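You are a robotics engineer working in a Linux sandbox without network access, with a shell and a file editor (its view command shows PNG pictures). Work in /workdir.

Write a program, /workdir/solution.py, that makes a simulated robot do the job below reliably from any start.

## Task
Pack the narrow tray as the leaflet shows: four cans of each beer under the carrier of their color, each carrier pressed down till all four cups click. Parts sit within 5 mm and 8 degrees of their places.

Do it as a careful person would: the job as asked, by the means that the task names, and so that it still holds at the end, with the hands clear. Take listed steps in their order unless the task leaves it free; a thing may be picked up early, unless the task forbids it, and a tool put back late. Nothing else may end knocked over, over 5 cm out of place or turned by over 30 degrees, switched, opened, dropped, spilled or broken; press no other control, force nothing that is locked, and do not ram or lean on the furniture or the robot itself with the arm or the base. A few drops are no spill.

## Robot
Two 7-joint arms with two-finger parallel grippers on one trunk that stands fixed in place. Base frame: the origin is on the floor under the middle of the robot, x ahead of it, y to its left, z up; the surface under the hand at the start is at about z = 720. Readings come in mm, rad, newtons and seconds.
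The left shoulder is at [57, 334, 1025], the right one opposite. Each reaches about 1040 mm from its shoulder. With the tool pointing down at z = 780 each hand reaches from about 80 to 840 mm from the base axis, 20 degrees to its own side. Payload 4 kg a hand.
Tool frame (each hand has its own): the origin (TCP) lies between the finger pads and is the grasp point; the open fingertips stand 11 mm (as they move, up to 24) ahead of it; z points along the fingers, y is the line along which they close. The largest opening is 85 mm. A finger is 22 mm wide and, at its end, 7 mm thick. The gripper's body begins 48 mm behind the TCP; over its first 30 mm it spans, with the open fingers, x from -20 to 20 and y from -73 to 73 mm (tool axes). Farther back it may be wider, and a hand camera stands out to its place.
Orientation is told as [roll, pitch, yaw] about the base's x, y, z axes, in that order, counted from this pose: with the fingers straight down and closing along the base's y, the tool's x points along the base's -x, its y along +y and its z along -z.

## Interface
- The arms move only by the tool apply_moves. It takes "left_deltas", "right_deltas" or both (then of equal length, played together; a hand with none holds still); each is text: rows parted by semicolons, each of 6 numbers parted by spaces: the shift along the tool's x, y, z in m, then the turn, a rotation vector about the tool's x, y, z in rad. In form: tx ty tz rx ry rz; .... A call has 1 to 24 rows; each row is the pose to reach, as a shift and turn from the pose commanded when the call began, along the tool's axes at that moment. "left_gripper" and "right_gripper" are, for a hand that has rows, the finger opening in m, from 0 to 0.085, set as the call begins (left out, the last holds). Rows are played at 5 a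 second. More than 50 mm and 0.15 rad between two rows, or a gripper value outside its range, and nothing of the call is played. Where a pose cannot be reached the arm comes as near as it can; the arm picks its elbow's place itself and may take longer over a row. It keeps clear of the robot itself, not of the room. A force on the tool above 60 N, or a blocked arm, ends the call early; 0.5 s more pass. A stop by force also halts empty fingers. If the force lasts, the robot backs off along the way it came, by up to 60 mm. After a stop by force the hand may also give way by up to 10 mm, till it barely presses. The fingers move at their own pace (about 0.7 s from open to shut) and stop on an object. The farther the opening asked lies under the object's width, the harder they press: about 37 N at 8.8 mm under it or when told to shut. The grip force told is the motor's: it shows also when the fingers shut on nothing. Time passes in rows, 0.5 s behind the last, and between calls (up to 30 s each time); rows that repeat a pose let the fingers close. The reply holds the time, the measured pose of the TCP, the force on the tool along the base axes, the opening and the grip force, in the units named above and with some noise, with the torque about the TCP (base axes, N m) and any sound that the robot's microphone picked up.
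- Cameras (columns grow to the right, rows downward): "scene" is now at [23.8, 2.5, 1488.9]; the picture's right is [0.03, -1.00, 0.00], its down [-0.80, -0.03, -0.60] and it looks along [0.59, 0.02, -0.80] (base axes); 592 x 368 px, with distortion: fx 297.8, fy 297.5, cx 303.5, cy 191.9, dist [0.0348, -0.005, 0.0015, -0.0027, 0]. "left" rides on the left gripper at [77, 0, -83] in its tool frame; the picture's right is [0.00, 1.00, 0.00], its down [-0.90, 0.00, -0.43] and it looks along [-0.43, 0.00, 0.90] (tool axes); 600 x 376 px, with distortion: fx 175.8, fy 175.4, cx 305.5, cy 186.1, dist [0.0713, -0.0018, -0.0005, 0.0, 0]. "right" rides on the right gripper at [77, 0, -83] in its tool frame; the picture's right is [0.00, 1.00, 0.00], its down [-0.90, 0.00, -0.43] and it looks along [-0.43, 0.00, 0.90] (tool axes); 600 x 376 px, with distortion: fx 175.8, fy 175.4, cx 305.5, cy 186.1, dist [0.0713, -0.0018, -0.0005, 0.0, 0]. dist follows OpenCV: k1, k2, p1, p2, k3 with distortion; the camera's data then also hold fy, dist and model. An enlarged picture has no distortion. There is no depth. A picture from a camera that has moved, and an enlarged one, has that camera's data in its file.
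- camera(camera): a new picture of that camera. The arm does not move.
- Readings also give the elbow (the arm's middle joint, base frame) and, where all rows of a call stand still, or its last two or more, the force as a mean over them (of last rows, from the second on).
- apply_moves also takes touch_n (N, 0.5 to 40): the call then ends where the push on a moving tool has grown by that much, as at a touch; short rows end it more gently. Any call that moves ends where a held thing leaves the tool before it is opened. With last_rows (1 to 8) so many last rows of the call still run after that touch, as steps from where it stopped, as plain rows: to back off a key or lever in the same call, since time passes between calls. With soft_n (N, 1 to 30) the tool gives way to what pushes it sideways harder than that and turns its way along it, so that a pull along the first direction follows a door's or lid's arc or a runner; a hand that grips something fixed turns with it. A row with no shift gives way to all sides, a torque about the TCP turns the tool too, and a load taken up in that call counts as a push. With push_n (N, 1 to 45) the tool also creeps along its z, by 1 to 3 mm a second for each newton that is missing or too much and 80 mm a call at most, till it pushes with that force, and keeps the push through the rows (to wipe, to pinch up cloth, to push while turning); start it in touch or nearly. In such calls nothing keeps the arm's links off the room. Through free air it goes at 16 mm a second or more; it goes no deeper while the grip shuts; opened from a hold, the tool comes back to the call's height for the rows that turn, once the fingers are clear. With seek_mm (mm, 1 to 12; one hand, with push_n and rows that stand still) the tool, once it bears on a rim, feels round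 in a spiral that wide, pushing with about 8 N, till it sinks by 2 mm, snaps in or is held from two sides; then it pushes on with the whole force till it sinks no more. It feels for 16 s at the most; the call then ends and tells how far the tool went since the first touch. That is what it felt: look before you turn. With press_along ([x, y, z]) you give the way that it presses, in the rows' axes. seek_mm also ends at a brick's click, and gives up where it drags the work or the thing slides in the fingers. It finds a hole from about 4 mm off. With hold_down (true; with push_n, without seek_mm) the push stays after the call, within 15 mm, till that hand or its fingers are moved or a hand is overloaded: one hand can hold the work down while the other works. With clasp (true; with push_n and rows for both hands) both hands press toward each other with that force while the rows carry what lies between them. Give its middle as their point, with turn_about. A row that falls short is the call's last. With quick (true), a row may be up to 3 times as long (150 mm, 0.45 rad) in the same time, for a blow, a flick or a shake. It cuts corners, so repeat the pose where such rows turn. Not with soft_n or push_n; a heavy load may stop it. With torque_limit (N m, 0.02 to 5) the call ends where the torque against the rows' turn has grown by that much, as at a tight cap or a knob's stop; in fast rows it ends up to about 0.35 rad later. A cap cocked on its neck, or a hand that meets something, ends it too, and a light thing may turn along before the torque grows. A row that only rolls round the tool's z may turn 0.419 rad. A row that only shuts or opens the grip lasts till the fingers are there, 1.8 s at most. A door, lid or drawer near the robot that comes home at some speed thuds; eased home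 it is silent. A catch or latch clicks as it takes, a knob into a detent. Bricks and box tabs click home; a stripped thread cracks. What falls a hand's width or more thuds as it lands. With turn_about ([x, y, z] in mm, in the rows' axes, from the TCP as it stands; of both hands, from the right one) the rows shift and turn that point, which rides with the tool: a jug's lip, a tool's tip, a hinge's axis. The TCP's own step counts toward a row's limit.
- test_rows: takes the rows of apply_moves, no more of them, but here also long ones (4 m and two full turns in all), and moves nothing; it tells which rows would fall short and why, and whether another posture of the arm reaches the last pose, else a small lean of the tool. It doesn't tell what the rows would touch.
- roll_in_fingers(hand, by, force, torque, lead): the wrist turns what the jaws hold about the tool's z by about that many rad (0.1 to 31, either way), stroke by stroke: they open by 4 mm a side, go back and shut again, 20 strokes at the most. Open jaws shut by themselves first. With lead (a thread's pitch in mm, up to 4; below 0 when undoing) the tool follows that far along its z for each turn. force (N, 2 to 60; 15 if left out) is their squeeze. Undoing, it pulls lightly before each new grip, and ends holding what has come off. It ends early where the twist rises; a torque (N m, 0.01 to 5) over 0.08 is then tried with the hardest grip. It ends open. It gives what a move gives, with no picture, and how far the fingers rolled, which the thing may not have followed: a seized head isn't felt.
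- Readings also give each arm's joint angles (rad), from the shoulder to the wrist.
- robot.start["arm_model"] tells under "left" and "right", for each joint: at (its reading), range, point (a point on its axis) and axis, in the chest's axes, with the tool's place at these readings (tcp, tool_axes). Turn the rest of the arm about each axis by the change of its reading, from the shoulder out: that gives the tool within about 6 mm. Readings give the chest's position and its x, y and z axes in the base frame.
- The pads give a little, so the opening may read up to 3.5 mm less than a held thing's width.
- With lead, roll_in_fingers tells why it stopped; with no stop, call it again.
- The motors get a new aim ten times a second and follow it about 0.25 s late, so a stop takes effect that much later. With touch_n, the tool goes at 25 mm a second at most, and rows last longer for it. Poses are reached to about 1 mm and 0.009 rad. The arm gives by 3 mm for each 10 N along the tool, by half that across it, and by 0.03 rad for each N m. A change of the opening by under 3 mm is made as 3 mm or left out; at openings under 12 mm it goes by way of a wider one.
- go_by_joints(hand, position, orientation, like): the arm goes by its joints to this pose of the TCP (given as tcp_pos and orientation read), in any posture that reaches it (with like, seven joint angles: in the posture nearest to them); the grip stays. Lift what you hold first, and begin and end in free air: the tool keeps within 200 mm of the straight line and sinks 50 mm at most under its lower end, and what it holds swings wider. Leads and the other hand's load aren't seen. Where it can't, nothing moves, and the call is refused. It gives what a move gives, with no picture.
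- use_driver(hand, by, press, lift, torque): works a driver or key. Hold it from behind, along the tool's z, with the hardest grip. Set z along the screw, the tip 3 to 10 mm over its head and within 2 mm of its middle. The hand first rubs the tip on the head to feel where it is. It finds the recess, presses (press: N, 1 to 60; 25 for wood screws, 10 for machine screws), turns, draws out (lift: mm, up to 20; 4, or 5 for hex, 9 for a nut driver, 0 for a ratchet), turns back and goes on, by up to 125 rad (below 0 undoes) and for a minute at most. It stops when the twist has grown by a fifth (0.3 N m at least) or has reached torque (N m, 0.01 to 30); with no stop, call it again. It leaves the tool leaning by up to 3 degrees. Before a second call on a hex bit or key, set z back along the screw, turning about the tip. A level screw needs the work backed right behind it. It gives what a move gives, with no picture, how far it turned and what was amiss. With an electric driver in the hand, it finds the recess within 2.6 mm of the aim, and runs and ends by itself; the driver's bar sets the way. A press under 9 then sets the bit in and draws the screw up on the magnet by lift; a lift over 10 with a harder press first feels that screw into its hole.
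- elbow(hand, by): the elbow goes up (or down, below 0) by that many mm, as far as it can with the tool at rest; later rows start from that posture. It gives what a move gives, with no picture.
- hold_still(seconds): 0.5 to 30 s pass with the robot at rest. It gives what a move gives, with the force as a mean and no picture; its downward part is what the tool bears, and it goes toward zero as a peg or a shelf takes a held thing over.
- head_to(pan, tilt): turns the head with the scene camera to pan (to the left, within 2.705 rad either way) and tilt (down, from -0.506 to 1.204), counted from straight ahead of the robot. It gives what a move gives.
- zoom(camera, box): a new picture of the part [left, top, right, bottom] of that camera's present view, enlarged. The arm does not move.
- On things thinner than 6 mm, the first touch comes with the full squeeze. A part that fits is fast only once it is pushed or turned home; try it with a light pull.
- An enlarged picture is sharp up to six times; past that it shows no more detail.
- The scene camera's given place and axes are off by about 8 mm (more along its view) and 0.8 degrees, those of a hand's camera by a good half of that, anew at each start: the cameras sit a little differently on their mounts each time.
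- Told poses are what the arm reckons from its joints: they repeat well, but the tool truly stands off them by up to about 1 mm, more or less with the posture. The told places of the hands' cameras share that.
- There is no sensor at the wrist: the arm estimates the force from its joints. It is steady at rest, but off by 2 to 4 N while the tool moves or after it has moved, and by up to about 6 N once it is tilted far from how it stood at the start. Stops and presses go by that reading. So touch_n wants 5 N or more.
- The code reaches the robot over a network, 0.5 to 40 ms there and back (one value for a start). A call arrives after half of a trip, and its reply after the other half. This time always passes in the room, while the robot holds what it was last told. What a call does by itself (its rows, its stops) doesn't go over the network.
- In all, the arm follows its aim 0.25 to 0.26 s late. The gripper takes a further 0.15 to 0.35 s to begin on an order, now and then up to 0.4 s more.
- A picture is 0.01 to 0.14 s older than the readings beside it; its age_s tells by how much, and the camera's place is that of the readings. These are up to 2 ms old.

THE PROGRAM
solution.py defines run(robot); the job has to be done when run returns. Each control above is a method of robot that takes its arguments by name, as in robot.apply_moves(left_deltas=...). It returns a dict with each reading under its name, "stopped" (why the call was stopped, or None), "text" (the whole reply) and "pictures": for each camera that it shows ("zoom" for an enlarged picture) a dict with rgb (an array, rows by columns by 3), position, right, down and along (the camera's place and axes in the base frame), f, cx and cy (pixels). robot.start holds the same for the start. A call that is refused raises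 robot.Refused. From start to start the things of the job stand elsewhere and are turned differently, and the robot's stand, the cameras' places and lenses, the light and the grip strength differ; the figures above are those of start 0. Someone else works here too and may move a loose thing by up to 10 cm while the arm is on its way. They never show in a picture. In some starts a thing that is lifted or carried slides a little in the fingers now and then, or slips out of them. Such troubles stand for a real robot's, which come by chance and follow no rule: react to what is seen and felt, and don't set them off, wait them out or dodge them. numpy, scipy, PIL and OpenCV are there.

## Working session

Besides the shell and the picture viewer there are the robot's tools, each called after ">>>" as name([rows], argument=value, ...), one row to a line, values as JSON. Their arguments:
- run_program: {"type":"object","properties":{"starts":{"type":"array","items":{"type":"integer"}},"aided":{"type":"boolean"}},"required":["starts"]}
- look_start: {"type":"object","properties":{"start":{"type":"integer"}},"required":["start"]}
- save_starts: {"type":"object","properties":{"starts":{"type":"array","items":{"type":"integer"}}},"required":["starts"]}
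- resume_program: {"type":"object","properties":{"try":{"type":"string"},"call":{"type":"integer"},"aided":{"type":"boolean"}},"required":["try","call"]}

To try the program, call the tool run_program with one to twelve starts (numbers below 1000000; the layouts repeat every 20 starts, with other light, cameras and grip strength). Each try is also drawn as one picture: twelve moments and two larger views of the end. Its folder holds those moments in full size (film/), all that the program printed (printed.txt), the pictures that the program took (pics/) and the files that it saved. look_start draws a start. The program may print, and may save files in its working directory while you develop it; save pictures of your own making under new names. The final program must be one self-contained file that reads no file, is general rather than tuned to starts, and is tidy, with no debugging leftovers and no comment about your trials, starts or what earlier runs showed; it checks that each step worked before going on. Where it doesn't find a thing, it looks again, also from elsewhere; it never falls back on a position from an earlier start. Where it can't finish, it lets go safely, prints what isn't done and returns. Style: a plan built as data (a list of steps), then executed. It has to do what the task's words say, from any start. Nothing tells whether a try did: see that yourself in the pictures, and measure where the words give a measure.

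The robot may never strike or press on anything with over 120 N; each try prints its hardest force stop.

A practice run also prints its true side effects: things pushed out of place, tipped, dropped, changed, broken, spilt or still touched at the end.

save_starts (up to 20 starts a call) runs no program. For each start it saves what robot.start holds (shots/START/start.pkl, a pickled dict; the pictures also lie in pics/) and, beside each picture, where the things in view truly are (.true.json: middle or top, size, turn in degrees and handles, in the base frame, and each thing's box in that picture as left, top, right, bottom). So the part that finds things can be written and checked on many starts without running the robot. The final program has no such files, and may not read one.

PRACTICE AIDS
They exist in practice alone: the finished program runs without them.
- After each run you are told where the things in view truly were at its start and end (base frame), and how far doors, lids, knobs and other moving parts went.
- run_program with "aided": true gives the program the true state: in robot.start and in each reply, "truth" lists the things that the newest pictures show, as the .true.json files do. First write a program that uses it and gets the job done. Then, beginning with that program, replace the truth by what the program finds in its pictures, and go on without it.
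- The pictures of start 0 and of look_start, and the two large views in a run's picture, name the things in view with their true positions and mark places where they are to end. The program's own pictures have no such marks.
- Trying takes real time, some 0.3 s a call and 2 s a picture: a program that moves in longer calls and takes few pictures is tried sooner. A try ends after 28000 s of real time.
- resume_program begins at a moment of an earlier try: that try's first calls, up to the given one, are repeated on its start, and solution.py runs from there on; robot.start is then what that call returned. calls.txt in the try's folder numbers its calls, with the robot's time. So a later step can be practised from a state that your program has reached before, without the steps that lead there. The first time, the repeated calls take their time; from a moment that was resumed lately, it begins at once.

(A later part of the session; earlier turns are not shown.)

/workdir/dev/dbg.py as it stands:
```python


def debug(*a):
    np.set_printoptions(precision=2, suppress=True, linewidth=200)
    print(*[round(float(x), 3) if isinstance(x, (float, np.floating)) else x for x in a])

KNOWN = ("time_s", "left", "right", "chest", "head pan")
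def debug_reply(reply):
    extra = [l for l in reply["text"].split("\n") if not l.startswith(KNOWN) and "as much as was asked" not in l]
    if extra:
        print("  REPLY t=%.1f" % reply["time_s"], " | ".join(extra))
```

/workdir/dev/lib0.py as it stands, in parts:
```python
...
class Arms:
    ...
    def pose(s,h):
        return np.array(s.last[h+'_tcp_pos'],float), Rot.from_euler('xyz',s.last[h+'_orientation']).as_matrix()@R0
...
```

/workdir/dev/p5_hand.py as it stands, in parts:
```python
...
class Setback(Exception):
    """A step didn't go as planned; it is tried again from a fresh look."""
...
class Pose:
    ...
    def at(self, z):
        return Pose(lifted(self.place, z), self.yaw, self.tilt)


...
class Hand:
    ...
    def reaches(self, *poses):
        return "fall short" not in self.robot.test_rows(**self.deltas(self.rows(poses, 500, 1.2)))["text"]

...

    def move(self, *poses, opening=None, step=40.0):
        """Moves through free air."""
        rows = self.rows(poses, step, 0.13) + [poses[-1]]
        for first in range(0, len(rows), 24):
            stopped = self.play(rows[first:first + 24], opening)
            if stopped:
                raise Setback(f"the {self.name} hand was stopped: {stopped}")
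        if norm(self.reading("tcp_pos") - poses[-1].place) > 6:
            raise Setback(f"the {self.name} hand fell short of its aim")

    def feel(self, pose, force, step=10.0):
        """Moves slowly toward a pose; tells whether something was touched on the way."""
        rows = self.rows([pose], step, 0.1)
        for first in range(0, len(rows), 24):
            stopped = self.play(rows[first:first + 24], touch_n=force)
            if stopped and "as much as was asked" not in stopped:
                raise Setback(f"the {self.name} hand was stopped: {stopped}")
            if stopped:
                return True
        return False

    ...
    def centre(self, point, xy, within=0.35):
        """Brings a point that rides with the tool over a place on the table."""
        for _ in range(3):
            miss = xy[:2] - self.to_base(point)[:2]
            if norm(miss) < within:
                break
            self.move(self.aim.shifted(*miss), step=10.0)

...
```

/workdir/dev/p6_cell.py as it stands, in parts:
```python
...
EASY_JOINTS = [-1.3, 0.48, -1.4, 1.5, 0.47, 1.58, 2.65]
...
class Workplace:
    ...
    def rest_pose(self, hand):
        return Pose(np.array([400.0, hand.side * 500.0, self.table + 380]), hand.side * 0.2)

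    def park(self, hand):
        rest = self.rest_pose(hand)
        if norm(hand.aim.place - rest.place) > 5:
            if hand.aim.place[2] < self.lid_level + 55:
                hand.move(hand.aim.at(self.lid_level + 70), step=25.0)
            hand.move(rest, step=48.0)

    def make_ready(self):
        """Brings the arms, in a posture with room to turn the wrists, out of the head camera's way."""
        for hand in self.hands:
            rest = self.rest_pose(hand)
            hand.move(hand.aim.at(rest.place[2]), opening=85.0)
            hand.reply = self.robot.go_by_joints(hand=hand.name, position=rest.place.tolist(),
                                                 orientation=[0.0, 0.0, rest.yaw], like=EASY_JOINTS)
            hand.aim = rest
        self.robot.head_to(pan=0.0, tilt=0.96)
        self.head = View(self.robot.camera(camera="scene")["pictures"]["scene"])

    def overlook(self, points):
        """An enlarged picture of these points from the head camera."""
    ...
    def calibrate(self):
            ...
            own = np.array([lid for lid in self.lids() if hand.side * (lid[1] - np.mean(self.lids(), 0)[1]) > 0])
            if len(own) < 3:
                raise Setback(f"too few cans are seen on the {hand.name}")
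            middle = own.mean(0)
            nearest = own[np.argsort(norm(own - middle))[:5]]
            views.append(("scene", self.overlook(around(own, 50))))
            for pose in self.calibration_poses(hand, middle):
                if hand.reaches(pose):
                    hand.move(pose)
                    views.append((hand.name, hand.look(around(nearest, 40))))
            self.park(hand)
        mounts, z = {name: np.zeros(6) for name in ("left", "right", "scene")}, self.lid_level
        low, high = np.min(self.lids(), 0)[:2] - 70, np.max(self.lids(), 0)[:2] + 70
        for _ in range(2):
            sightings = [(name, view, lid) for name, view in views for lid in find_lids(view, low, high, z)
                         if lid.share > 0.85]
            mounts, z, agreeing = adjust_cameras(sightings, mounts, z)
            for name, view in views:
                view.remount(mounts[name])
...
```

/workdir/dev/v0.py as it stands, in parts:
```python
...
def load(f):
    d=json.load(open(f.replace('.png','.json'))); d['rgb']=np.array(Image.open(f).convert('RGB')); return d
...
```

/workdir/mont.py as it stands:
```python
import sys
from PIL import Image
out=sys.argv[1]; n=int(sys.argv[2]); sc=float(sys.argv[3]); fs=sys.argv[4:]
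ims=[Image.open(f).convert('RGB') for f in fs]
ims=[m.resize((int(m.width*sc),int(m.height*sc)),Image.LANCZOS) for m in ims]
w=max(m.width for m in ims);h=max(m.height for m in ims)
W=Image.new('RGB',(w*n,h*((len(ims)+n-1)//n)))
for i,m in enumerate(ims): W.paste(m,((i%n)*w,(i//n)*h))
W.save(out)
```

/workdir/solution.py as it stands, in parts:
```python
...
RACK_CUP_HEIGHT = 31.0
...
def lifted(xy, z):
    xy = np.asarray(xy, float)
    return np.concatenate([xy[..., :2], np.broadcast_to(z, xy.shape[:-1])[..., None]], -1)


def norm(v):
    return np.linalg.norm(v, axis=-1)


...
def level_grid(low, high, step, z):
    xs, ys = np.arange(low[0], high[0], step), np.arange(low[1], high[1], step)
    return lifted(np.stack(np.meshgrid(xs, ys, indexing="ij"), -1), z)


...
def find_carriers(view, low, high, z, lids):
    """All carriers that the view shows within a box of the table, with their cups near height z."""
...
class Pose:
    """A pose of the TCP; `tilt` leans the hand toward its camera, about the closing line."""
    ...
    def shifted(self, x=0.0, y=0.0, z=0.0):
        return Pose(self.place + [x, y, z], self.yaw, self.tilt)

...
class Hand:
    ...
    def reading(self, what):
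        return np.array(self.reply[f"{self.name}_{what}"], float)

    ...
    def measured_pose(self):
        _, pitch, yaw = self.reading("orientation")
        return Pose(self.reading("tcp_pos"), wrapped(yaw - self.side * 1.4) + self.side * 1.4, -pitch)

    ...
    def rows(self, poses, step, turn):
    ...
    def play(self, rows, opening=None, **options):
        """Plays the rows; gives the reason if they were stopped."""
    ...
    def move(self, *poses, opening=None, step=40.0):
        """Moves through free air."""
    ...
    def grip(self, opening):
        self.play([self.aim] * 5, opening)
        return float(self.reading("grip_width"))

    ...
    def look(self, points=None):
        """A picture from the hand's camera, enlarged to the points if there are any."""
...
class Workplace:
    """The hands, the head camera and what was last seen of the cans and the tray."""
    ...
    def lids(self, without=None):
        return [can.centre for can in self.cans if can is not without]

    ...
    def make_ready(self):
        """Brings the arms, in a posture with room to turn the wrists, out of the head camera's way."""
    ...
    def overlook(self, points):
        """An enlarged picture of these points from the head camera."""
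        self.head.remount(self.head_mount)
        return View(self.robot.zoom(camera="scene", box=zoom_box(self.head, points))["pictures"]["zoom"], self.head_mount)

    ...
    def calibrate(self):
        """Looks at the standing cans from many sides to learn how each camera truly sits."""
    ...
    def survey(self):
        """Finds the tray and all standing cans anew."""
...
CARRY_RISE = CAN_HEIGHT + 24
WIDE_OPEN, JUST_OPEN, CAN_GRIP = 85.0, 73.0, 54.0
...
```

```bash
cd /workdir/dev; cat > res.py <<'EOF'

def resumed(robot, start, run_dir):
    import pickle
    first = pickle.load(open(f"/workdir/shots/{start}/start.pkl", "rb"))
    now = robot.start if "left_tcp_pos" in robot.start else robot.hold_still(seconds=0.5)
    robot.start = first
    place = Workplace(robot)
    line = [l for l in open(f"/workdir/runs/{run_dir}/printed.txt") if l.startswith("CAL")][0]
    table, head, hands = eval(line[4:])
    place.table, place.head_mount = float(table), np.array(head)
    for hand, mount in zip(place.hands, hands):
        hand.mount, hand.reply = np.array(mount), now
        hand.aim = hand.measured_pose()
    return place
EOF
cat > e7.py <<'EOF'

def run(robot):
    place = resumed(robot, 0, "014_start0")
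    h = place.hands[1]
    h.move(h.aim.shifted(z=-9), step=10)
    debug(h.grip(0), h.reading("grasp_force"))
    h.play(h.rows([h.aim.shifted(z=CARRY_RISE)], 30, 0.1) + [h.aim.shifted(z=CARRY_RISE)])
    debug(h.aim.place, h.reading("grip_width"), h.reading("contact_force"))
    h.look()
EOF
cat p[0-9]_*.py dbg.py res.py e7.py > ../solution.py
```

```text
(no output)
```

>>> resume_program(try="014_start0", call=118)

```text
start 0: the program ran to its end; ended at 140 s after 4 calls; force stops 0; side effects: none; picture: runs/015_start0/film.png
truly, at the start (base frame, mm): 
truly, at the end (base frame, mm): 
66.0 36.2
  REPLY t=140.2 heard: thud, thud | stopped in row 8 (right hand): the held thing left the tool; the commanded pose is now the measured one
[ 420.5 -276.1 1030.3] 49.9 [ 2.2  0.1 -0.6]
```

```bash
cd /workdir/dev; cat > e7.py <<'EOF'

def run(robot):
    here = robot.hold_still(seconds=0.5)["right_tcp_pos"] if "right_tcp_pos" not in robot.start else robot.start["right_tcp_pos"]
    start, goal = min(((0, (422, -276), (470, 60)), (2, (423, -432), (560, -110)), (4, (648, -366), (590, -170))), key=lambda c: norm(np.array(c[1]) - here[:2]))[::2]
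    place = resumed(robot, start, f"014_start{start}")
    h = place.hands[1]
    up = h.aim.shifted(z=70)
    try:
        h.move(up, Pose(lifted(goal, up.place[2]), up.yaw, up.tilt), step=25)
    except Setback as e:
        print(e)
    debug(h.aim.place, h.reading("grip_width"), h.reading("contact_force"))
    h.look()
    robot.hold_still(seconds=2)
    robot.camera(camera="scene")
EOF
cat p[0-9]_*.py dbg.py res.py e7.py > ../solution.py
```

```text
(no output)
```

>>> resume_program(try="014_start0", call=119)

```text
start 0: the program ran to its end; ended at 144 s after 4 calls; force stops 0; side effects: case amber is still touched; picture: runs/016_start0/film.png
truly, at the start (base frame, mm): 
truly, at the end (base frame, mm): 
[470.   60.  928.9] 66.0 [ 1.4  0.6 -6. ]
```

>>> resume_program(try="014_start2", call=268)

```text
start 2: the program ran to its end; ended at 361 s after 4 calls; force stops 0; side effects: none; picture: runs/017_start2/film.png
truly, at the start (base frame, mm): 
truly, at the end (base frame, mm): 
  REPLY t=358.2 stopped in row 10 (right hand): the held thing left the tool; the commanded pose is now the measured one
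the right hand was stopped: stopped in row 10 (right hand): the held thing left the tool; the commanded pose is now the measured one
[ 486.9 -280.4  928.4] 53.8 [-1.1 -0.8 -1. ]
```

>>> resume_program(try="014_start4", call=237)

```text
start 4: the program ran to its end; ended at 334 s after 4 calls; force stops 0; side effects: none; picture: runs/018_start4/film.png
truly, at the start (base frame, mm): 
truly, at the end (base frame, mm): 
  REPLY t=331.3 stopped in row 12 (right hand): the held thing left the tool; the commanded pose is now the measured one
the right hand was stopped: stopped in row 12 (right hand): the held thing left the tool; the commanded pose is now the measured one
[ 595.8 -192.3  931.1] 53.9 [ 1.9  0.5 -0.7]
```

```bash
cd /workdir/runs; python mont.py 2>/dev/null; python /workdir/mont.py /tmp/m.png 3 0.8 016_start0/pics/*_scene.png 017_start2/pics/*_scene.png 018_start4/pics/*_scene.png; ls 016_start0/pics 017_start2/pics; python /workdir/mont.py /tmp/m.png 3 0.8 $(for r in 016_start0 017_start2 018_start4; do ls $r/pics/*_scene.png | tail -1; done) $(for r in 016_start0 017_start2 018_start4; do ls $r/pics/*_right.png | tail -1; done)
```

```text
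016_start0/pics:
145_right.json
145_right.png
147_scene.json
147_scene.png

017_start2/pics:
309_right.json
309_right.png
311_scene.json
311_scene.png
```

View /tmp/m.png

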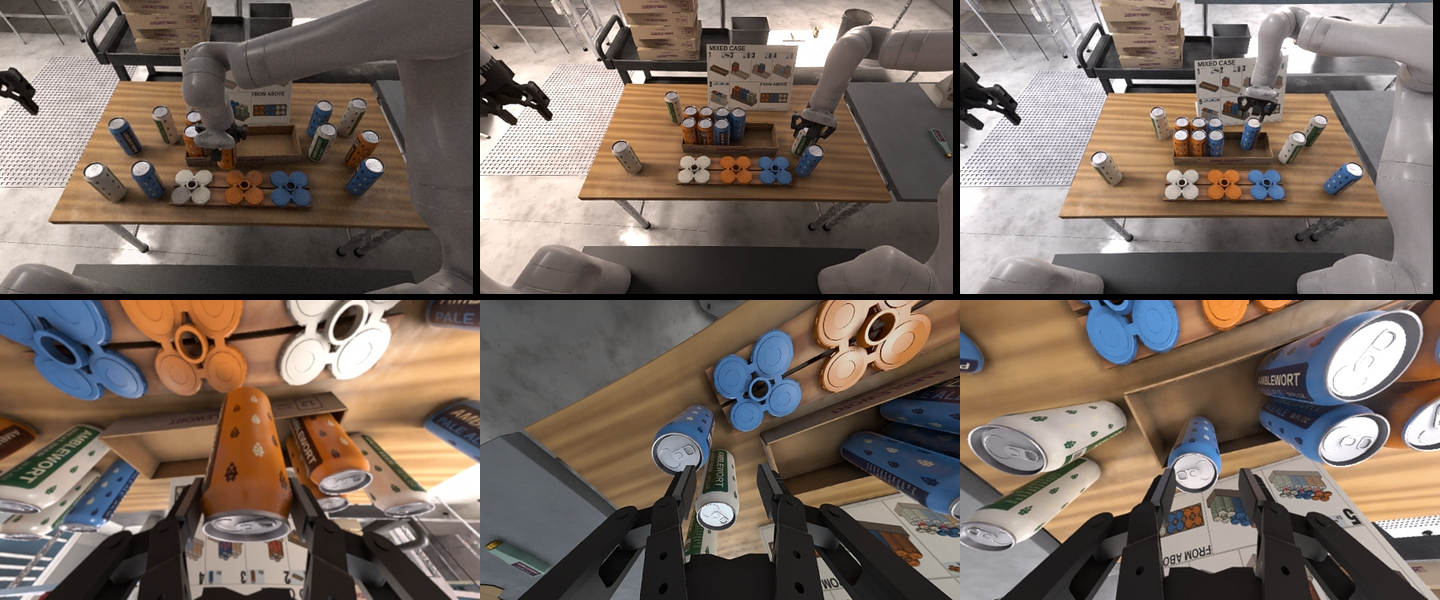

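```bash
cd /workdir/dev; python - <<'EOF'
s=open('p5_hand.py').read()
old=s[s.index("    def move(self"):s.index("    def feel(self")]
new='''    def move(self, *poses, opening=None, step=40.0):
        """Moves through free air."""
        for way in (poses, poses[-1:]):
            rows = self.rows(way, step, 0.13) + [poses[-1]]
            for first in range(0, len(rows), 24):
                stopped = self.play(rows[first:first + 24], opening)
                if stopped:
                    raise Setback(f"the {self.name} hand was stopped: {stopped}")
            if self.aim is poses[-1]:
                return
            debug("short", self.reading("tcp_pos") - poses[-1].place, self.aim.yaw - poses[-1].yaw, self.aim.tilt - poses[-1].tilt, self.reading("orientation"), self.reading("joint angles"))
        raise Setback(f"the {self.name} hand fell short of its aim")

'''
s=s.replace(old,new)
open('p5_hand.py','w').write(s)
EOF
cat > e8.py <<'EOF'

def run(robot):
    import pickle
    place = Workplace(robot)
    place.make_ready()
    place.calibrate()
    debug("CAL", (place.table, place.head_mount.tolist(), [h.mount.tolist() for h in place.hands]))
    place.survey()
    low, high = place.tray.centre[:2] - (300, 330), place.tray.centre[:2] + (-40, 330)
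    z = place.table + RACK_CUP_HEIGHT
    cs = find_carriers(place.overlook(level_grid(low, high, 20.0, z)), low, high, z, place.lids())
    debug("LAYOUT", dict(tray=(place.tray.centre.tolist(), place.tray.yaw), cans=[(c.colour, c.centre.round(1).tolist()) for c in place.cans], carriers=[(c.colour, c.centre.round(1).tolist(), round(c.yaw, 3), round(c.scale, 3), round(c.share, 2)) for c in cs]))
    robot.camera(camera="scene")
EOF
cat p[0-9]_*.py dbg.py e8.py > ../solution.py
```

```text
(no output)
```

>>> run_program(starts=[20,1,22,3,24,5,6,7])

```text
start 20: the program ran to its end; ended at 55 s after 58 calls; force stops 0; side effects: none; picture: runs/019_start20/film.png
truly, at the start (base frame, mm): 
truly, at the end (base frame, mm): 
adjust 63 {'left': 25, 'right': 26, 'scene': 12} median 0.176 max 0.745 z 876.385 [[ 3.04  3.17 -8.25  0.58 -0.39  0.18]
 [-1.85 -9.14 -4.11  0.01  0.26 -0.03]
 [-7.17  2.84  5.9  -0.38  0.49 -0.33]]
adjust 63 {'left': 25, 'right': 26, 'scene': 12} median 0.177 max 0.763 z 876.255 [[ 3.01  3.11 -8.24  0.55 -0.37  0.17]
 [-1.82 -9.31 -3.95 -0.01  0.25 -0.05]
 [-6.94  2.89  6.   -0.37  0.47 -0.33]]
CAL (np.float64(719.7545348875115), [-6.940219656401882, 2.889794501206608, 5.999049101835438, -0.006497537822978183, 0.0082416118723458, -0.005687877541938794], [[3.014976828652276, 3.113454120431938, -8.242120211016333, 0.009604866260831492, -0.006481652632787021, 0.0029743356171239646], [-1.8171153326524734, -9.314530320536972, -3.952087975668484, -0.00022093509621458118, 0.004363912036600143, -0.0007865913171273549]])
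survey tray [580.2    8.41 778.95] 3.208 0.954
  packed 
survey cans 12 o[526. 282.] b[396. 304.] w[387. 436.] w[629. 298.] b[570. 430.] o[733. 372.] o[ 424. -276.] o[ 529. -405.] b[ 670. -283.] b[ 421. -385.] w[ 684. -407.] w[ 559. -275.]
LAYOUT {'tray': ([580.1979103337089, 8.407225957151233, 778.9545348875115], np.float64(0.055996628491563456)), 'cans': [('orange', [526.0, 282.1, 876.3]), ('blue', [396.0, 303.8, 876.3]), ('white', [386.5, 436.2, 876.3]), ('white', [629.2, 297.8, 876.3]), ('blue', [570.4, 430.0, 876.3]), ('orange', [733.2, 372.3, 876.3]), ('orange', [423.6, -275.9, 876.3]), ('orange', [529.3, -404.6, 876.3]), ('blue', [669.7, -282.8, 876.3]), ('blue', [421.4, -384.6, 876.3]), ('white', [683.5, -407.5, 876.3]), ('white', [558.7, -274.7, 876.3])], 'carriers': [('blue', [404.3, -153.8, 750.8], np.float64(0.003), np.float64(1.015), np.float64(0.87)), ('white', [403.4, 175.0, 750.8], np.float64(0.002), np.float64(1.014), np.float64(0.87)), ('orange', [405.0, -0.2, 750.8], np.float64(-0.008), np.float64(1.014), np.float64(0.81))]}

start 1: the program crashed; ended at 28 s after 33 calls; force stops 0; side effects: none; picture: runs/019_start1/film.png
truly, at the start (base frame, mm): 
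truly, at the end (base frame, mm): 
short [ 15.4 -35.3  -9. ] 0.434 -0.0 [0.   0.   0.63] [-3.06 -0.2  -2.51  1.52 -0.12  1.46  3.06]
short [ 15.5 -35.4  -9. ] 0.425 -0.0 [0.   0.   0.62] [-3.06 -0.2  -2.51  1.52 -0.12  1.46  3.07]
Traceback (most recent call last):
  File "solution.py", line 1125, in run
    place.calibrate()
    ~~~~~~~~~~~~~~~^^
  File "solution.py", line 800, in calibrate
    self.park(hand)
    ~~~~~~~~~^^^^^^
  File "solution.py", line 742, in park
    hand.move(rest, step=48.0)
    ~~~~~~~~~^^^^^^^^^^^^^^^^^
  File "solution.py", line 618, in move
    raise Setback(f"the {self.name} hand fell short of its aim")
<run_path>.Setback: the left hand fell short of its aim

start 22: the program ran to its end; ended at 55 s after 58 calls; force stops 0; side effects: none; picture: runs/019_start22/film.png
truly, at the start (base frame, mm): 
truly, at the end (base frame, mm): 
adjust 63 {'left': 25, 'right': 25, 'scene': 12} median 0.233 max 1.3 z 876.314 [[ 2.4   5.23 -0.68 -0.2  -0.28  0.18]
 [ 0.48  1.49 -5.35 -0.11 -0.13  0.39]
 [-6.31  0.24 -6.17 -0.78  0.18 -0.05]]
adjust 63 {'left': 25, 'right': 25, 'scene': 12} median 0.231 max 1.253 z 876.365 [[ 2.36  5.24 -0.74 -0.2  -0.26  0.18]
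 [ 0.47  1.54 -5.35 -0.1  -0.13  0.39]
 [-6.21  0.33 -6.2  -0.76  0.17 -0.05]]
CAL (np.float64(719.8650272035719), [-6.2098621749631535, 0.3288628247245368, -6.203769888159272, -0.013197101661672246, 0.0029299239232504306, -0.0008345943600427422], [[2.3573247259639976, 5.244829448964554, -0.7401470844040171, -0.0034598281343087194, -0.004594123533714486, 0.003186854042107023], [0.46601564290599573, 1.5381597234598077, -5.352334041984624, -0.001711048955211374, -0.002277380781842732, 0.006777740742122268]])
survey tray [620.58 -20.31 779.07] -1.839 0.796
  packed 
survey cans 12 o[577. 239.] b[455. 250.] o[755. 380.] b[600. 381.] w[474. 385.] w[758. 240.] o[ 466. -331.] b[ 422. -431.] o[ 579. -477.] b[ 735. -330.] w[ 568. -331.] w[ 679. -425.]
LAYOUT {'tray': ([620.5830978632298, -20.313454344494094, 779.065027203572], np.float64(-0.03209851999119366)), 'cans': [('orange', [576.7, 239.1, 876.4]), ('blue', [454.5, 249.6, 876.4]), ('orange', [754.6, 380.0, 876.4]), ('blue', [600.1, 381.0, 876.4]), ('white', [474.3, 385.3, 876.4]), ('white', [757.5, 239.6, 876.4]), ('orange', [466.0, -331.1, 876.4]), ('blue', [422.4, -431.5, 876.4]), ('orange', [579.3, -477.1, 876.4]), ('blue', [735.2, -330.1, 876.4]), ('white', [568.4, -331.5, 876.4]), ('white', [679.4, -425.3, 876.4])], 'carriers': [('blue', [454.4, -203.2, 750.9], np.float64(-0.001), np.float64(1.011), np.float64(0.89)), ('white', [454.5, 125.1, 750.9], np.float64(-0.001), np.float64(1.013), np.float64(0.86)), ('orange', [454.6, -44.1, 750.9], np.float64(-0.005), np.float64(1.01), np.float64(0.84))]}

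start 3: the program crashed; ended at 30 s after 33 calls; force stops 0; side effects: none; picture: runs/019_start3/film.png
truly, at the start (base frame, mm): 
truly, at the end (base frame, mm): 
short [ 19.7 -14.5  -9. ] 0.502 0.009 [ 0.01 -0.01  0.7 ] [-3.06 -0.24 -2.44  1.49 -0.14  1.46  3.06]
short [ 19.7 -15.7  -9.1] 0.493 0.009 [ 0.01 -0.01  0.69] [-3.06 -0.24 -2.44  1.49 -0.14  1.46  3.06]
Traceback (most recent call last):
  File "solution.py", line 1125, in run
    place.calibrate()
    ~~~~~~~~~~~~~~~^^
  File "solution.py", line 800, in calibrate
    self.park(hand)
    ~~~~~~~~~^^^^^^
  File "solution.py", line 742, in park
    hand.move(rest, step=48.0)
    ~~~~~~~~~^^^^^^^^^^^^^^^^^
  File "solution.py", line 618, in move
    raise Setback(f"the {self.name} hand fell short of its aim")
<run_path>.Setback: the left hand fell short of its aim

start 24: the program ran to its end; ended at 56 s after 58 calls; force stops 0; side effects: none; picture: runs/019_start24/film.png
truly, at the start (base frame, mm): 
truly, at the end (base frame, mm): 
adjust 57 {'left': 21, 'right': 24, 'scene': 12} median 0.181 max 0.572 z 876.657 [[ 2.17  1.12  6.5   1.06 -0.14 -0.32]
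 [-0.24  1.67  4.32 -0.03  0.12  0.03]
 [-1.32  4.66 -5.58  0.25  0.   -0.31]]
adjust 58 {'left': 22, 'right': 24, 'scene': 12} median 0.185 max 0.637 z 876.306 [[ 2.25  0.84  6.75  0.98 -0.15 -0.33]
 [-0.17  1.27  4.64 -0.07  0.12 -0.  ]
 [-1.28  4.92 -5.14  0.25 -0.01 -0.31]]
CAL (np.float64(719.8064872492647), [-1.2787147104845833, 4.918153961327688, -5.141447392654949, 0.004436037184449433, -9.283242326969931e-05, -0.005479913735291526], [[2.2533771872049497, 0.8434459137602531, 6.748076147043657, 0.017153971657713554, -0.002625614169690253, -0.005797806605547809], [-0.1733142051167531, 1.267625618781001, 4.64155895828444, -0.0012394215590356386, 0.0021006888769696023, -7.612243275066565e-05]])
survey tray [579.96 -90.07 779.01] 0.088 0.796
  packed 
survey cans 12 o[525. 202.] b[398. 200.] o[732. 318.] b[629. 326.] w[676. 184.] w[444. 356.] o[ 426. -381.] b[ 648. -364.] o[ 528. -491.] b[ 400. -519.] w[ 541. -370.] w[ 633. -482.]
LAYOUT {'tray': ([579.956973587176, -90.07250162842188, 779.0064872492648], np.float64(0.0015347152982543631)), 'cans': [('orange', [524.9, 202.3, 876.3]), ('blue', [398.3, 200.0, 876.3]), ('orange', [731.7, 318.5, 876.3]), ('blue', [628.8, 326.5, 876.3]), ('white', [676.1, 184.3, 876.3]), ('white', [443.8, 356.4, 876.3]), ('orange', [425.8, -380.6, 876.3]), ('blue', [647.5, -364.3, 876.3]), ('orange', [527.5, -491.1, 876.3]), ('blue', [400.0, -519.1, 876.3]), ('white', [541.0, -370.0, 876.3]), ('white', [632.8, -481.9, 876.3])], 'carriers': [('white', [404.4, 75.2, 750.8], np.float64(0.002), np.float64(1.013), np.float64(0.85)), ('blue', [404.8, -253.0, 750.8], np.float64(-0.0), np.float64(1.012), np.float64(0.84)), ('orange', [404.6, -88.8, 750.8], np.float64(0.003), np.float64(1.01), np.float64(0.72))]}

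start 5: the program crashed; ended at 29 s after 33 calls; force stops 0; side effects: none; picture: runs/019_start5/film.png
truly, at the start (base frame, mm): 
truly, at the end (base frame, mm): 
short [ 19.1 -40.8  -9.9] 0.411 0.001 [ 0.01 -0.    0.61] [-3.05 -0.2  -2.53  1.52 -0.11  1.46  3.06]
short [ 19.1 -40.8  -9.8] 0.412 0.002 [ 0.01 -0.    0.61] [-3.05 -0.2  -2.52  1.52 -0.11  1.46  3.06]
Traceback (most recent call last):
  File "solution.py", line 1125, in run
    place.calibrate()
    ~~~~~~~~~~~~~~~^^
  File "solution.py", line 800, in calibrate
    self.park(hand)
    ~~~~~~~~~^^^^^^
  File "solution.py", line 742, in park
    hand.move(rest, step=48.0)
    ~~~~~~~~~^^^^^^^^^^^^^^^^^
  File "solution.py", line 618, in move
    raise Setback(f"the {self.name} hand fell short of its aim")
<run_path>.Setback: the left hand fell short of its aim

start 6: the program crashed; ended at 43 s after 53 calls; force stops 0; side effects: none; picture: runs/019_start6/film.png
truly, at the start (base frame, mm): 
truly, at the end (base frame, mm): 
short [22.  30.1 -9.4] -0.451 0.005 [-0.   -0.01 -0.65] [-3.06 -0.22 -2.49  1.5  -0.13  1.46  3.06]
short [22.1 31.4 -9.8] -0.442 0.003 [-0.   -0.   -0.64] [-3.06 -0.22 -2.49  1.5  -0.13  1.46  3.07]
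Traceback (most recent call last):
  File "solution.py", line 1125, in run
    place.calibrate()
    ~~~~~~~~~~~~~~~^^
  File "solution.py", line 800, in calibrate
    self.park(hand)
    ~~~~~~~~~^^^^^^
  File "solution.py", line 742, in park
    hand.move(rest, step=48.0)
    ~~~~~~~~~^^^^^^^^^^^^^^^^^
  File "solution.py", line 618, in move
    raise Setback(f"the {self.name} hand fell short of its aim")
<run_path>.Setback: the right hand fell short of its aim

start 7: the program crashed; ended at 42 s after 33 calls; force stops 0; side effects: none; picture: runs/019_start7/film.png
truly, at the start (base frame, mm): 
truly, at the end (base frame, mm): 
short [  9.5 -24.   -9.7] 0.475 0.004 [ 0.   -0.    0.68] [-3.06 -0.2  -2.47  1.53 -0.12  1.45  3.06]
short [  9.8 -24.   -9.8] 0.475 0.002 [ 0.   -0.    0.68] [-3.06 -0.2  -2.47  1.52 -0.12  1.45  3.06]
Traceback (most recent call last):
  File "solution.py", line 1125, in run
    place.calibrate()
    ~~~~~~~~~~~~~~~^^
  File "solution.py", line 800, in calibrate
    self.park(hand)
    ~~~~~~~~~^^^^^^
  File "solution.py", line 742, in park
    hand.move(rest, step=48.0)
    ~~~~~~~~~^^^^^^^^^^^^^^^^^
  File "solution.py", line 618, in move
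    raise Setback(f"the {self.name} hand fell short of its aim")
<run_path>.Setback: the left hand fell short of its aim
```

```bash
cd /workdir/dev; python - <<'EOF'
s=open('p6_cell.py').read()
old=s[s.index("    def park(self"):s.index("        self.robot.head_to")]
new='''    def park(self, hand):
        """Brings an arm out of the head camera's way, in a posture with room to turn the wrist."""
        rest = self.rest_pose(hand)
        if norm(hand.aim.place - rest.place) > 5:
            if hand.aim.place[2] < self.lid_level + 55:
                hand.move(hand.aim.at(self.lid_level + 70), step=25.0)
            if hand.reaches(rest):
                hand.move(rest, step=48.0)
            elif hand.aim.place[2] < self.lid_level + 130:
                hand.move(hand.aim.at(self.lid_level + 140))
        if norm(hand.aim.place - rest.place) > 5 or np.abs(hand.reading("joint angles") - EASY_JOINTS).max() > 0.8:
            debug("swing", hand.name, hand.aim.place, hand.reading("joint angles"))
            hand.swing_to(rest, EASY_JOINTS)

    def make_ready(self):
        for hand in self.hands:
            hand.move(hand.aim.at(self.rest_pose(hand).place[2]), opening=WIDE_OPEN)
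            self.park(hand)
'''
s=s.replace(old,new)
s=s.replace("                    hand.move(pose)\n","                    hand.move(pose)\n                    debug('cal pose', pose.place, pose.yaw, pose.tilt, hand.reading('joint angles'))\n")
open('p6_cell.py','w').write(s)
s=open('p5_hand.py').read()
s=s.replace("    def feel(self",'''    def swing_to(self, pose, joints):
        """Goes to a pose by the joints, in the posture nearest to the given one."""
        self.reply = self.robot.go_by_joints(hand=self.name, position=pose.place.tolist(),
                                             orientation=[0.0, -pose.tilt, pose.yaw], like=joints)
        self.aim = pose
        if self.reply["stopped"] or norm(self.reading("tcp_pos") - pose.place) > 5:
            self.aim = self.measured_pose()
            raise Setback(f"the {self.name} arm didn't get to its rest")

    def feel(self''')
open('p5_hand.py','w').write(s)
EOF
cat p[0-9]_*.py dbg.py e8.py > ../solution.py
```

```text
(no output)
```

>>> run_program(starts=[1,3,5,6,7])

```text
start 1: the program ran to its end; ended at 54 s after 62 calls; force stops 0; side effects: none; picture: runs/020_start1/film.png
truly, at the start (base frame, mm): 
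truly, at the end (base frame, mm): 
pose [ 359.43 -319.51  996.94] -0.21 0.45 [-2.19  0.28 -2.51  2.33  0.6   0.73  2.23]
cal pose [ 418.4  -301.67 1063.49] -0.81 0 [-2.37 -0.2  -2.22  1.65 -0.16  1.37  2.5 ]
cal pose [ 458.9  -366.31 1009.28] -1.41 -0.4 [-2.94 -0.52 -2.2   1.56 -0.65  1.61  2.57]
cal pose [ 458.2  -248.28 1001.66] -1.61 0.4 [-2.   -0.67 -1.9   1.56 -0.23  1.35  1.6 ]
cal pose [ 462.36 -322.97  991.25] -2.01 0 [-2.36 -0.52 -1.91  1.69 -0.5   1.3   1.68]
cal pose [ 491.51 -315.2  1045.43] -2.56 0 [-2.37 -0.61 -1.77  1.47 -0.59  1.54  1.15]
swing right [ 491.51 -315.2  1045.43] [-2.37 -0.61 -1.77  1.47 -0.59  1.54  1.15]
adjust 56 {'left': 24, 'right': 20, 'scene': 12} median 0.162 max 0.851 z 876.376 [[ 4.99  0.78  2.48  0.08 -0.1  -0.14]
 [ 2.47 -0.97 12.8   0.42  0.11  0.28]
 [-2.86 -6.48 -8.87 -0.47 -0.42 -0.16]]
adjust 56 {'left': 24, 'right': 20, 'scene': 12} median 0.171 max 0.905 z 876.332 [[ 4.9   0.74  2.32  0.08 -0.08 -0.15]
 [ 2.28 -1.13 12.75  0.38  0.12  0.34]
 [-2.63 -5.53 -8.87 -0.39 -0.43 -0.16]]
CAL (np.float64(719.8315873714938), [-2.6254524001883786, -5.5275031939080685, -8.865682148014127, -0.006884361607138237, -0.007537906357124311, -0.0027610444283751143], [[4.895276264443195, 0.7398346658379559, 2.3150531275655375, 0.0013529920450833111, -0.0013768302108926665, -0.0025887733352731503], [2.2839664455679807, -1.1346186828564462, 12.754830577595378, 0.006666569649121059, 0.002160802214772834, 0.005999517307794672]])
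survey tray [493.49  33.97 779.03] -8.733 0.792
  packed 
survey cans 12 o[421. 305.] b[324. 302.] o[632. 316.] b[515. 435.] w[276. 427.] w[534. 314.] o[ 325. -282.] b[ 628. -260.] o[ 426. -382.] b[ 317. -415.] w[ 506. -276.] w[ 535. -393.]
LAYOUT {'tray': ([493.48716230414885, 33.97403988381423, 779.0315873714939], np.float64(-0.15241113870453976)), 'cans': [('orange', [421.2, 305.0, 876.3]), ('blue', [324.3, 301.9, 876.3]), ('orange', [631.6, 316.1, 876.3]), ('blue', [515.2, 435.1, 876.3]), ('white', [276.4, 427.5, 876.3]), ('white', [533.9, 313.5, 876.3]), ('orange', [325.5, -281.7, 876.3]), ('blue', [627.6, -260.2, 876.3]), ('orange', [425.8, -381.8, 876.3]), ('blue', [317.4, -415.0, 876.3]), ('white', [506.3, -276.3, 876.3]), ('white', [534.8, -392.7, 876.3])], 'carriers': [('white', [303.8, 174.4, 750.8], np.float64(0.004), np.float64(1.017), np.float64(0.85)), ('blue', [304.4, -154.1, 750.8], np.float64(0.006), np.float64(1.017), np.float64(0.8)), ('orange', [304.3, 10.1, 750.8], np.float64(-0.0), np.float64(1.014), np.float64(0.71))]}

start 3: the program ran to its end; ended at 54 s after 62 calls; force stops 0; side effects: none; picture: runs/020_start3/film.png
truly, at the start (base frame, mm): 
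truly, at the end (base frame, mm): 
cal pose [ 333.   -243.82  997.14] 0.06 0.45 [-1.98  0.31 -2.58  2.35  0.58  0.74  2.24]
cal pose [ 384.78 -210.87 1063.7 ] -0.54 0 [-2.12 -0.15 -2.29  1.68 -0.11  1.36  2.44]
cal pose [ 441.06 -262.14 1009.51] -1.14 -0.4 [-2.69 -0.48 -2.23  1.61 -0.62  1.58  2.57]
cal pose [ 408.77 -148.3  1001.87] -1.34 0.4 [-1.72 -0.6  -1.97  1.6  -0.15  1.32  1.53]
cal pose [ 432.83 -219.13  991.51] -1.74 0 [-2.1  -0.45 -1.98  1.73 -0.43  1.25  1.62]
cal pose [ 458.85 -203.49 1045.65] -2.29 0 [-2.07 -0.54 -1.83  1.51 -0.52  1.49  1.1 ]
swing right [ 458.85 -203.49 1045.65] [-2.07 -0.54 -1.83  1.51 -0.52  1.49  1.1 ]
adjust 62 {'left': 26, 'right': 24, 'scene': 12} median 0.152 max 0.649 z 876.471 [[ 3.3   3.55  5.13  0.47 -0.08 -0.12]
 [-2.37 -1.8   8.98 -0.11 -0.13  0.72]
 [-0.95 -0.41 -7.58 -0.46  0.01  0.15]]
adjust 63 {'left': 26, 'right': 25, 'scene': 12} median 0.148 max 0.759 z 876.367 [[ 3.3   3.5   5.25  0.44 -0.08 -0.11]
 [-2.42 -1.97  9.05 -0.13 -0.12  0.71]
 [-1.18 -0.38 -7.55 -0.45  0.02  0.15]]
CAL (np.float64(719.8674462774521), [-1.1828762669976263, -0.37845530803869376, -7.5468777436552665, -0.00791846023555374, 0.00043134367287267044, 0.0026768896517876495], [[3.3017421055325644, 3.499250782335332, 5.249481016871644, 0.007752185486186749, -0.0013565434614812172, -0.0018432059275953923], [-2.419764933181501, -1.973714634043501, 9.053289194916863, -0.0022575447722077233, -0.002099862327373943, 0.012451111415073247]])
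survey tray [522.94  98.56 779.07] 14.941 0.8
  packed 
survey cans 12 o[424. 374.] b[325. 402.] w[358. 509.] b[460. 536.] o[577. 524.] w[616. 422.] b[ 563. -180.] o[ 426. -281.] o[ 294. -177.] b[ 301. -290.] w[ 423. -182.] w[ 529. -315.]
LAYOUT {'tray': ([522.9415974366995, 98.55804162780272, 779.0674462774522], np.float64(0.2607693936740118)), 'cans': [('orange', [424.4, 374.4, 876.4]), ('blue', [324.8, 402.4, 876.4]), ('white', [357.7, 509.5, 876.4]), ('blue', [459.5, 535.8, 876.4]), ('orange', [576.7, 523.7, 876.4]), ('white', [615.7, 422.3, 876.4]), ('blue', [562.7, -180.1, 876.4]), ('orange', [425.7, -281.0, 876.4]), ('orange', [294.3, -176.9, 876.4]), ('blue', [301.2, -290.4, 876.4]), ('white', [422.6, -181.7, 876.4]), ('white', [529.2, -315.0, 876.4])], 'carriers': [('blue', [304.8, -53.9, 750.9], np.float64(-0.001), np.float64(1.015), np.float64(0.85)), ('white', [304.3, 274.8, 750.9], np.float64(0.002), np.float64(1.014), np.float64(0.85)), ('orange', [304.4, 110.3, 750.9], np.float64(-0.0), np.float64(1.018), np.float64(0.77))]}

start 5: the program ran to its end; ended at 55 s after 62 calls; force stops 0; side effects: none; picture: runs/020_start5/film.png
truly, at the start (base frame, mm): 
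truly, at the end (base frame, mm): 
ose [ 390.65 -350.82  997.12] -0.309 0.45 [-1.96  0.24 -2.19  2.26  0.65  0.71  2.2 ]
cal pose [ 451.66 -339.04 1063.76] -0.909 0 [-2.4  -0.38 -1.98  1.55 -0.34  1.45  2.67]
cal pose [ 485.91 -408.02 1009.64] -1.509 -0.4 [-3.   -0.64 -2.06  1.46 -0.78  1.72  2.6 ]
cal pose [ 496.9  -290.4  1001.86] -1.709 0.4 [-2.13 -0.84 -1.7   1.46 -0.45  1.44  1.8 ]
cal pose [ 493.58 -365.64  991.59] -2.109 0 [-2.47 -0.69 -1.74  1.59 -0.69  1.44  1.81]
cal pose [ 523.17 -361.14 1045.72] -2.659 0 [-2.52 -0.76 -1.63  1.36 -0.76  1.68  1.24]
swing right [ 523.17 -361.14 1045.72] [-2.52 -0.76 -1.63  1.36 -0.76  1.68  1.24]
adjust 68 {'left': 30, 'right': 26, 'scene': 12} median 0.169 max 0.731 z 876.348 [[ 1.25  2.02  3.62 -0.53  0.06 -0.07]
 [ 1.8  -0.65 -0.78 -0.13  0.13  0.11]
 [ 8.17  9.18  8.89  0.6  -0.12 -0.45]]
adjust 68 {'left': 30, 'right': 26, 'scene': 12} median 0.176 max 0.724 z 876.53 [[ 1.22  2.14  3.52 -0.5   0.07 -0.06]
 [ 1.79 -0.5  -0.91 -0.11  0.13  0.1 ]
 [ 8.25  8.95  8.75  0.58 -0.12 -0.45]]
CAL (np.float64(720.0296897707974), [8.245827727624151, 8.949478016018555, 8.751897721659452, 0.01010309095581762, -0.002147850663108663, -0.00788168594062111], [[1.2157491356006316, 2.1409195400599033, 3.5183500140296773, -0.008731317354737526, 0.001189816611223667, -0.0010710002736668502], [1.7901600667592668, -0.49647751998243267, -0.9102574362559558, -0.0018658770810252132, 0.002207108579705179, 0.001765499492364798]])
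survey tray [539.57 -23.98 779.23] 2.908 0.919
  packed 
survey cans 12 o[474. 252.] o[633. 361.] b[361. 262.] b[504. 401.] w[582. 249.] w[396. 393.] o[ 371. -332.] o[ 476. -432.] b[ 333. -456.] b[ 620. -316.] w[ 506. -315.] w[ 607. -449.]
LAYOUT {'tray': ([539.5732872816798, -23.981100764903196, 779.2296897707974], np.float64(0.05074604664368356)), 'cans': [('orange', [474.3, 252.4, 876.5]), ('orange', [632.7, 361.2, 876.5]), ('blue', [361.4, 262.3, 876.5]), ('blue', [503.7, 400.7, 876.5]), ('white', [582.1, 249.0, 876.5]), ('white', [396.5, 393.3, 876.5]), ('orange', [370.8, -332.5, 876.5]), ('orange', [476.1, -432.3, 876.5]), ('blue', [332.7, -455.5, 876.5]), ('blue', [620.3, -316.4, 876.5]), ('white', [505.8, -315.3, 876.5]), ('white', [607.3, -448.7, 876.5])], 'carriers': [('white', [353.5, 124.8, 751.0], np.float64(0.002), np.float64(1.015), np.float64(0.89)), ('blue', [354.2, -204.0, 751.0], np.float64(0.003), np.float64(1.013), np.float64(0.84)), ('orange', [353.9, -39.5, 751.0], np.float64(0.004), np.float64(1.011), np.float64(0.73))]}

start 6: the program ran to its end; ended at 52 s after 62 calls; force stops 0; side effects: none; picture: runs/020_start6/film.png
truly, at the start (base frame, mm): 
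truly, at the end (base frame, mm): 
21 -2.28  2.26  0.58  0.68  2.29]
cal pose [ 451.84 -321.42 1063.74] -0.861 0 [-2.41 -0.34 -2.09  1.55 -0.29  1.43  2.63]
cal pose [ 488.77 -388.77 1009.24] -1.461 -0.4 [-2.98 -0.62 -2.13  1.46 -0.74  1.7   2.57]
cal pose [ 493.98 -270.83 1002.18] -1.661 0.4 [-2.1  -0.8  -1.78  1.46 -0.38  1.42  1.74]
cal pose [ 493.91 -346.04  991.52] -2.061 0 [-2.45 -0.65 -1.82  1.58 -0.64  1.41  1.77]
cal pose [ 522.85 -339.85 1045.68] -2.611 0 [-2.48 -0.72 -1.7   1.37 -0.72  1.64  1.21]
swing right [ 522.85 -339.85 1045.68] [-2.48 -0.72 -1.7   1.37 -0.72  1.64  1.21]
adjust 56 {'left': 24, 'right': 19, 'scene': 12} median 0.181 max 1.471 z 875.683 [[  0.63  -3.26  -4.7   -0.31   0.32  -0.57]
 [ -0.8   -1.78  -3.32  -0.07  -0.43  -0.46]
 [ -0.59  -2.24 -11.42  -0.     0.57  -0.23]]
adjust 56 {'left': 24, 'right': 19, 'scene': 12} median 0.175 max 1.362 z 875.756 [[  0.69  -3.18  -4.69  -0.28   0.31  -0.55]
 [ -0.73  -1.71  -3.43  -0.06  -0.43  -0.45]
 [ -0.69  -2.34 -11.49  -0.01   0.57  -0.22]]
CAL (np.float64(719.256237212728), [-0.6875900770224305, -2.3405552061934807, -11.494367862740877, -0.00010097041517946433, 0.009953499467035111, -0.0038327781729677788], [[0.6935230695098606, -3.1789843939544427, -4.693859697132104, -0.004945215152637854, 0.0054155788221118975, -0.009649492417778611], [-0.7268944671382624, -1.7096970929318083, -3.4341153843139396, -0.0011030012862769845, -0.007418220699288649, -0.007805841655245451]])
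survey tray [542.63 -31.66 778.46] -0.811 0.804
  packed 
survey cans 12 o[479. 250.] o[687. 244.] b[375. 249.] w[368. 389.] b[566. 390.] w[579. 278.] o[ 375. -332.] o[ 475. -433.] b[ 595. -326.] b[ 369. -434.] w[ 480. -304.] w[ 651. -437.]
LAYOUT {'tray': ([542.632365657295, -31.65598144958142, 778.4562372127281], np.float64(-0.014157866013801276)), 'cans': [('orange', [478.7, 249.6, 875.8]), ('orange', [686.6, 244.0, 875.8]), ('blue', [375.0, 248.6, 875.8]), ('white', [368.3, 388.6, 875.8]), ('blue', [566.1, 390.4, 875.8]), ('white', [578.8, 278.4, 875.8]), ('orange', [375.1, -332.4, 875.8]), ('orange', [475.0, -432.7, 875.8]), ('blue', [594.7, -326.3, 875.8]), ('blue', [369.4, -434.1, 875.8]), ('white', [480.5, -303.9, 875.8]), ('white', [651.3, -436.5, 875.8])], 'carriers': [('white', [354.7, 124.2, 750.3], np.float64(-0.001), np.float64(1.016), np.float64(0.9)), ('blue', [354.3, -204.5, 750.3], np.float64(-0.001), np.float64(1.015), np.float64(0.84)), ('orange', [354.5, -40.0, 750.3], np.float64(0.002), np.float64(1.014), np.float64(0.76))]}

start 7: the program ran to its end; ended at 69 s after 63 calls; force stops 0; side effects: none; picture: runs/020_start7/film.png
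truly, at the start (base frame, mm): 
truly, at the end (base frame, mm): 
e [ 340.85 -269.99  997.33] -0.038 0.45 [-2.14  0.3  -2.62  2.35  0.56  0.72  2.27]
cal pose [ 396.01 -242.85 1063.47] -0.638 0 [-2.29 -0.15 -2.37  1.68 -0.11  1.36  2.44]
cal pose [ 446.61 -300.07 1008.91] -1.238 -0.4 [-2.82 -0.46 -2.29  1.61 -0.6   1.57  2.54]
cal pose [ 425.58 -184.   1002.01] -1.438 0.4 [-1.85 -0.56 -2.06  1.61 -0.1   1.3   1.47]
cal pose [ 442.07 -257.07  991.25] -1.838 0 [-2.23 -0.41 -2.06  1.74 -0.38  1.23  1.57]
cal pose [ 468.99 -244.33 1045.41] -2.388 0 [-2.2  -0.5  -1.9   1.52 -0.47  1.46  1.06]
swing right [ 468.99 -244.33 1045.41] [-2.2  -0.5  -1.9   1.52 -0.47  1.46  1.06]
adjust 64 {'left': 25, 'right': 27, 'scene': 12} median 0.214 max 0.93 z 876.364 [[ 3.34 -0.68  0.26 -0.59  0.78 -0.04]
 [-4.09 -1.76  2.64 -0.06 -0.14 -0.82]
 [ 5.56  8.03 -4.25  0.02  0.92 -0.12]]
adjust 65 {'left': 25, 'right': 28, 'scene': 12} median 0.209 max 0.969 z 876.541 [[ 3.4  -0.5   0.14 -0.54  0.74 -0.04]
 [-4.15 -1.54  2.25 -0.04 -0.11 -0.75]
 [ 5.11  8.22 -4.59  0.04  0.94 -0.11]]
CAL (np.float64(720.0407315191006), [5.108323268023077, 8.215590165937993, -4.592912235343666, 0.0006791017409584101, 0.016353537456371272, -0.0019420364754374553], [[3.3992701842330635, -0.5027930164104506, 0.14069754936561388, -0.009492002789690616, 0.012973513001113834, -0.0006808813601627109], [-4.145171126016858, -1.5395503574010212, 2.250923096568387, -0.000763295939054157, -0.0019827395854472986, -0.013062074490525752]])
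survey tray [475.77  36.05 779.24] 3.617 0.696
  packed 
survey cans 12 o[425. 329.] o[537. 469.] b[325. 352.] b[438. 448.] w[536. 342.] w[275. 476.] o[ 336. -230.] o[ 426. -367.] b[ 290. -359.] b[ 523. -226.] w[ 425. -231.] w[ 571. -343.]
LAYOUT {'tray': ([475.7716769511728, 36.046818738828165, 779.2407315191007], np.float64(0.06313162123211292)), 'cans': [('orange', [424.8, 329.3, 876.5]), ('orange', [537.1, 469.0, 876.5]), ('blue', [325.4, 352.0, 876.5]), ('blue', [437.8, 447.9, 876.5]), ('white', [536.4, 342.3, 876.5]), ('white', [275.4, 476.4, 876.5]), ('orange', [335.7, -230.1, 876.5]), ('orange', [425.8, -367.0, 876.5]), ('blue', [289.9, -359.3, 876.5]), ('blue', [523.4, -225.8, 876.5]), ('white', [424.8, -231.5, 876.5]), ('white', [571.2, -343.0, 876.5])], 'carriers': [('blue', [304.1, -103.9, 751.0], np.float64(0.0), np.float64(1.014), np.float64(0.86)), ('white', [304.4, 224.5, 751.0], np.float64(-0.001), np.float64(1.014), np.float64(0.85)), ('orange', [304.3, 60.3, 751.0], np.float64(0.002), np.float64(1.013), np.float64(0.69))]}
```

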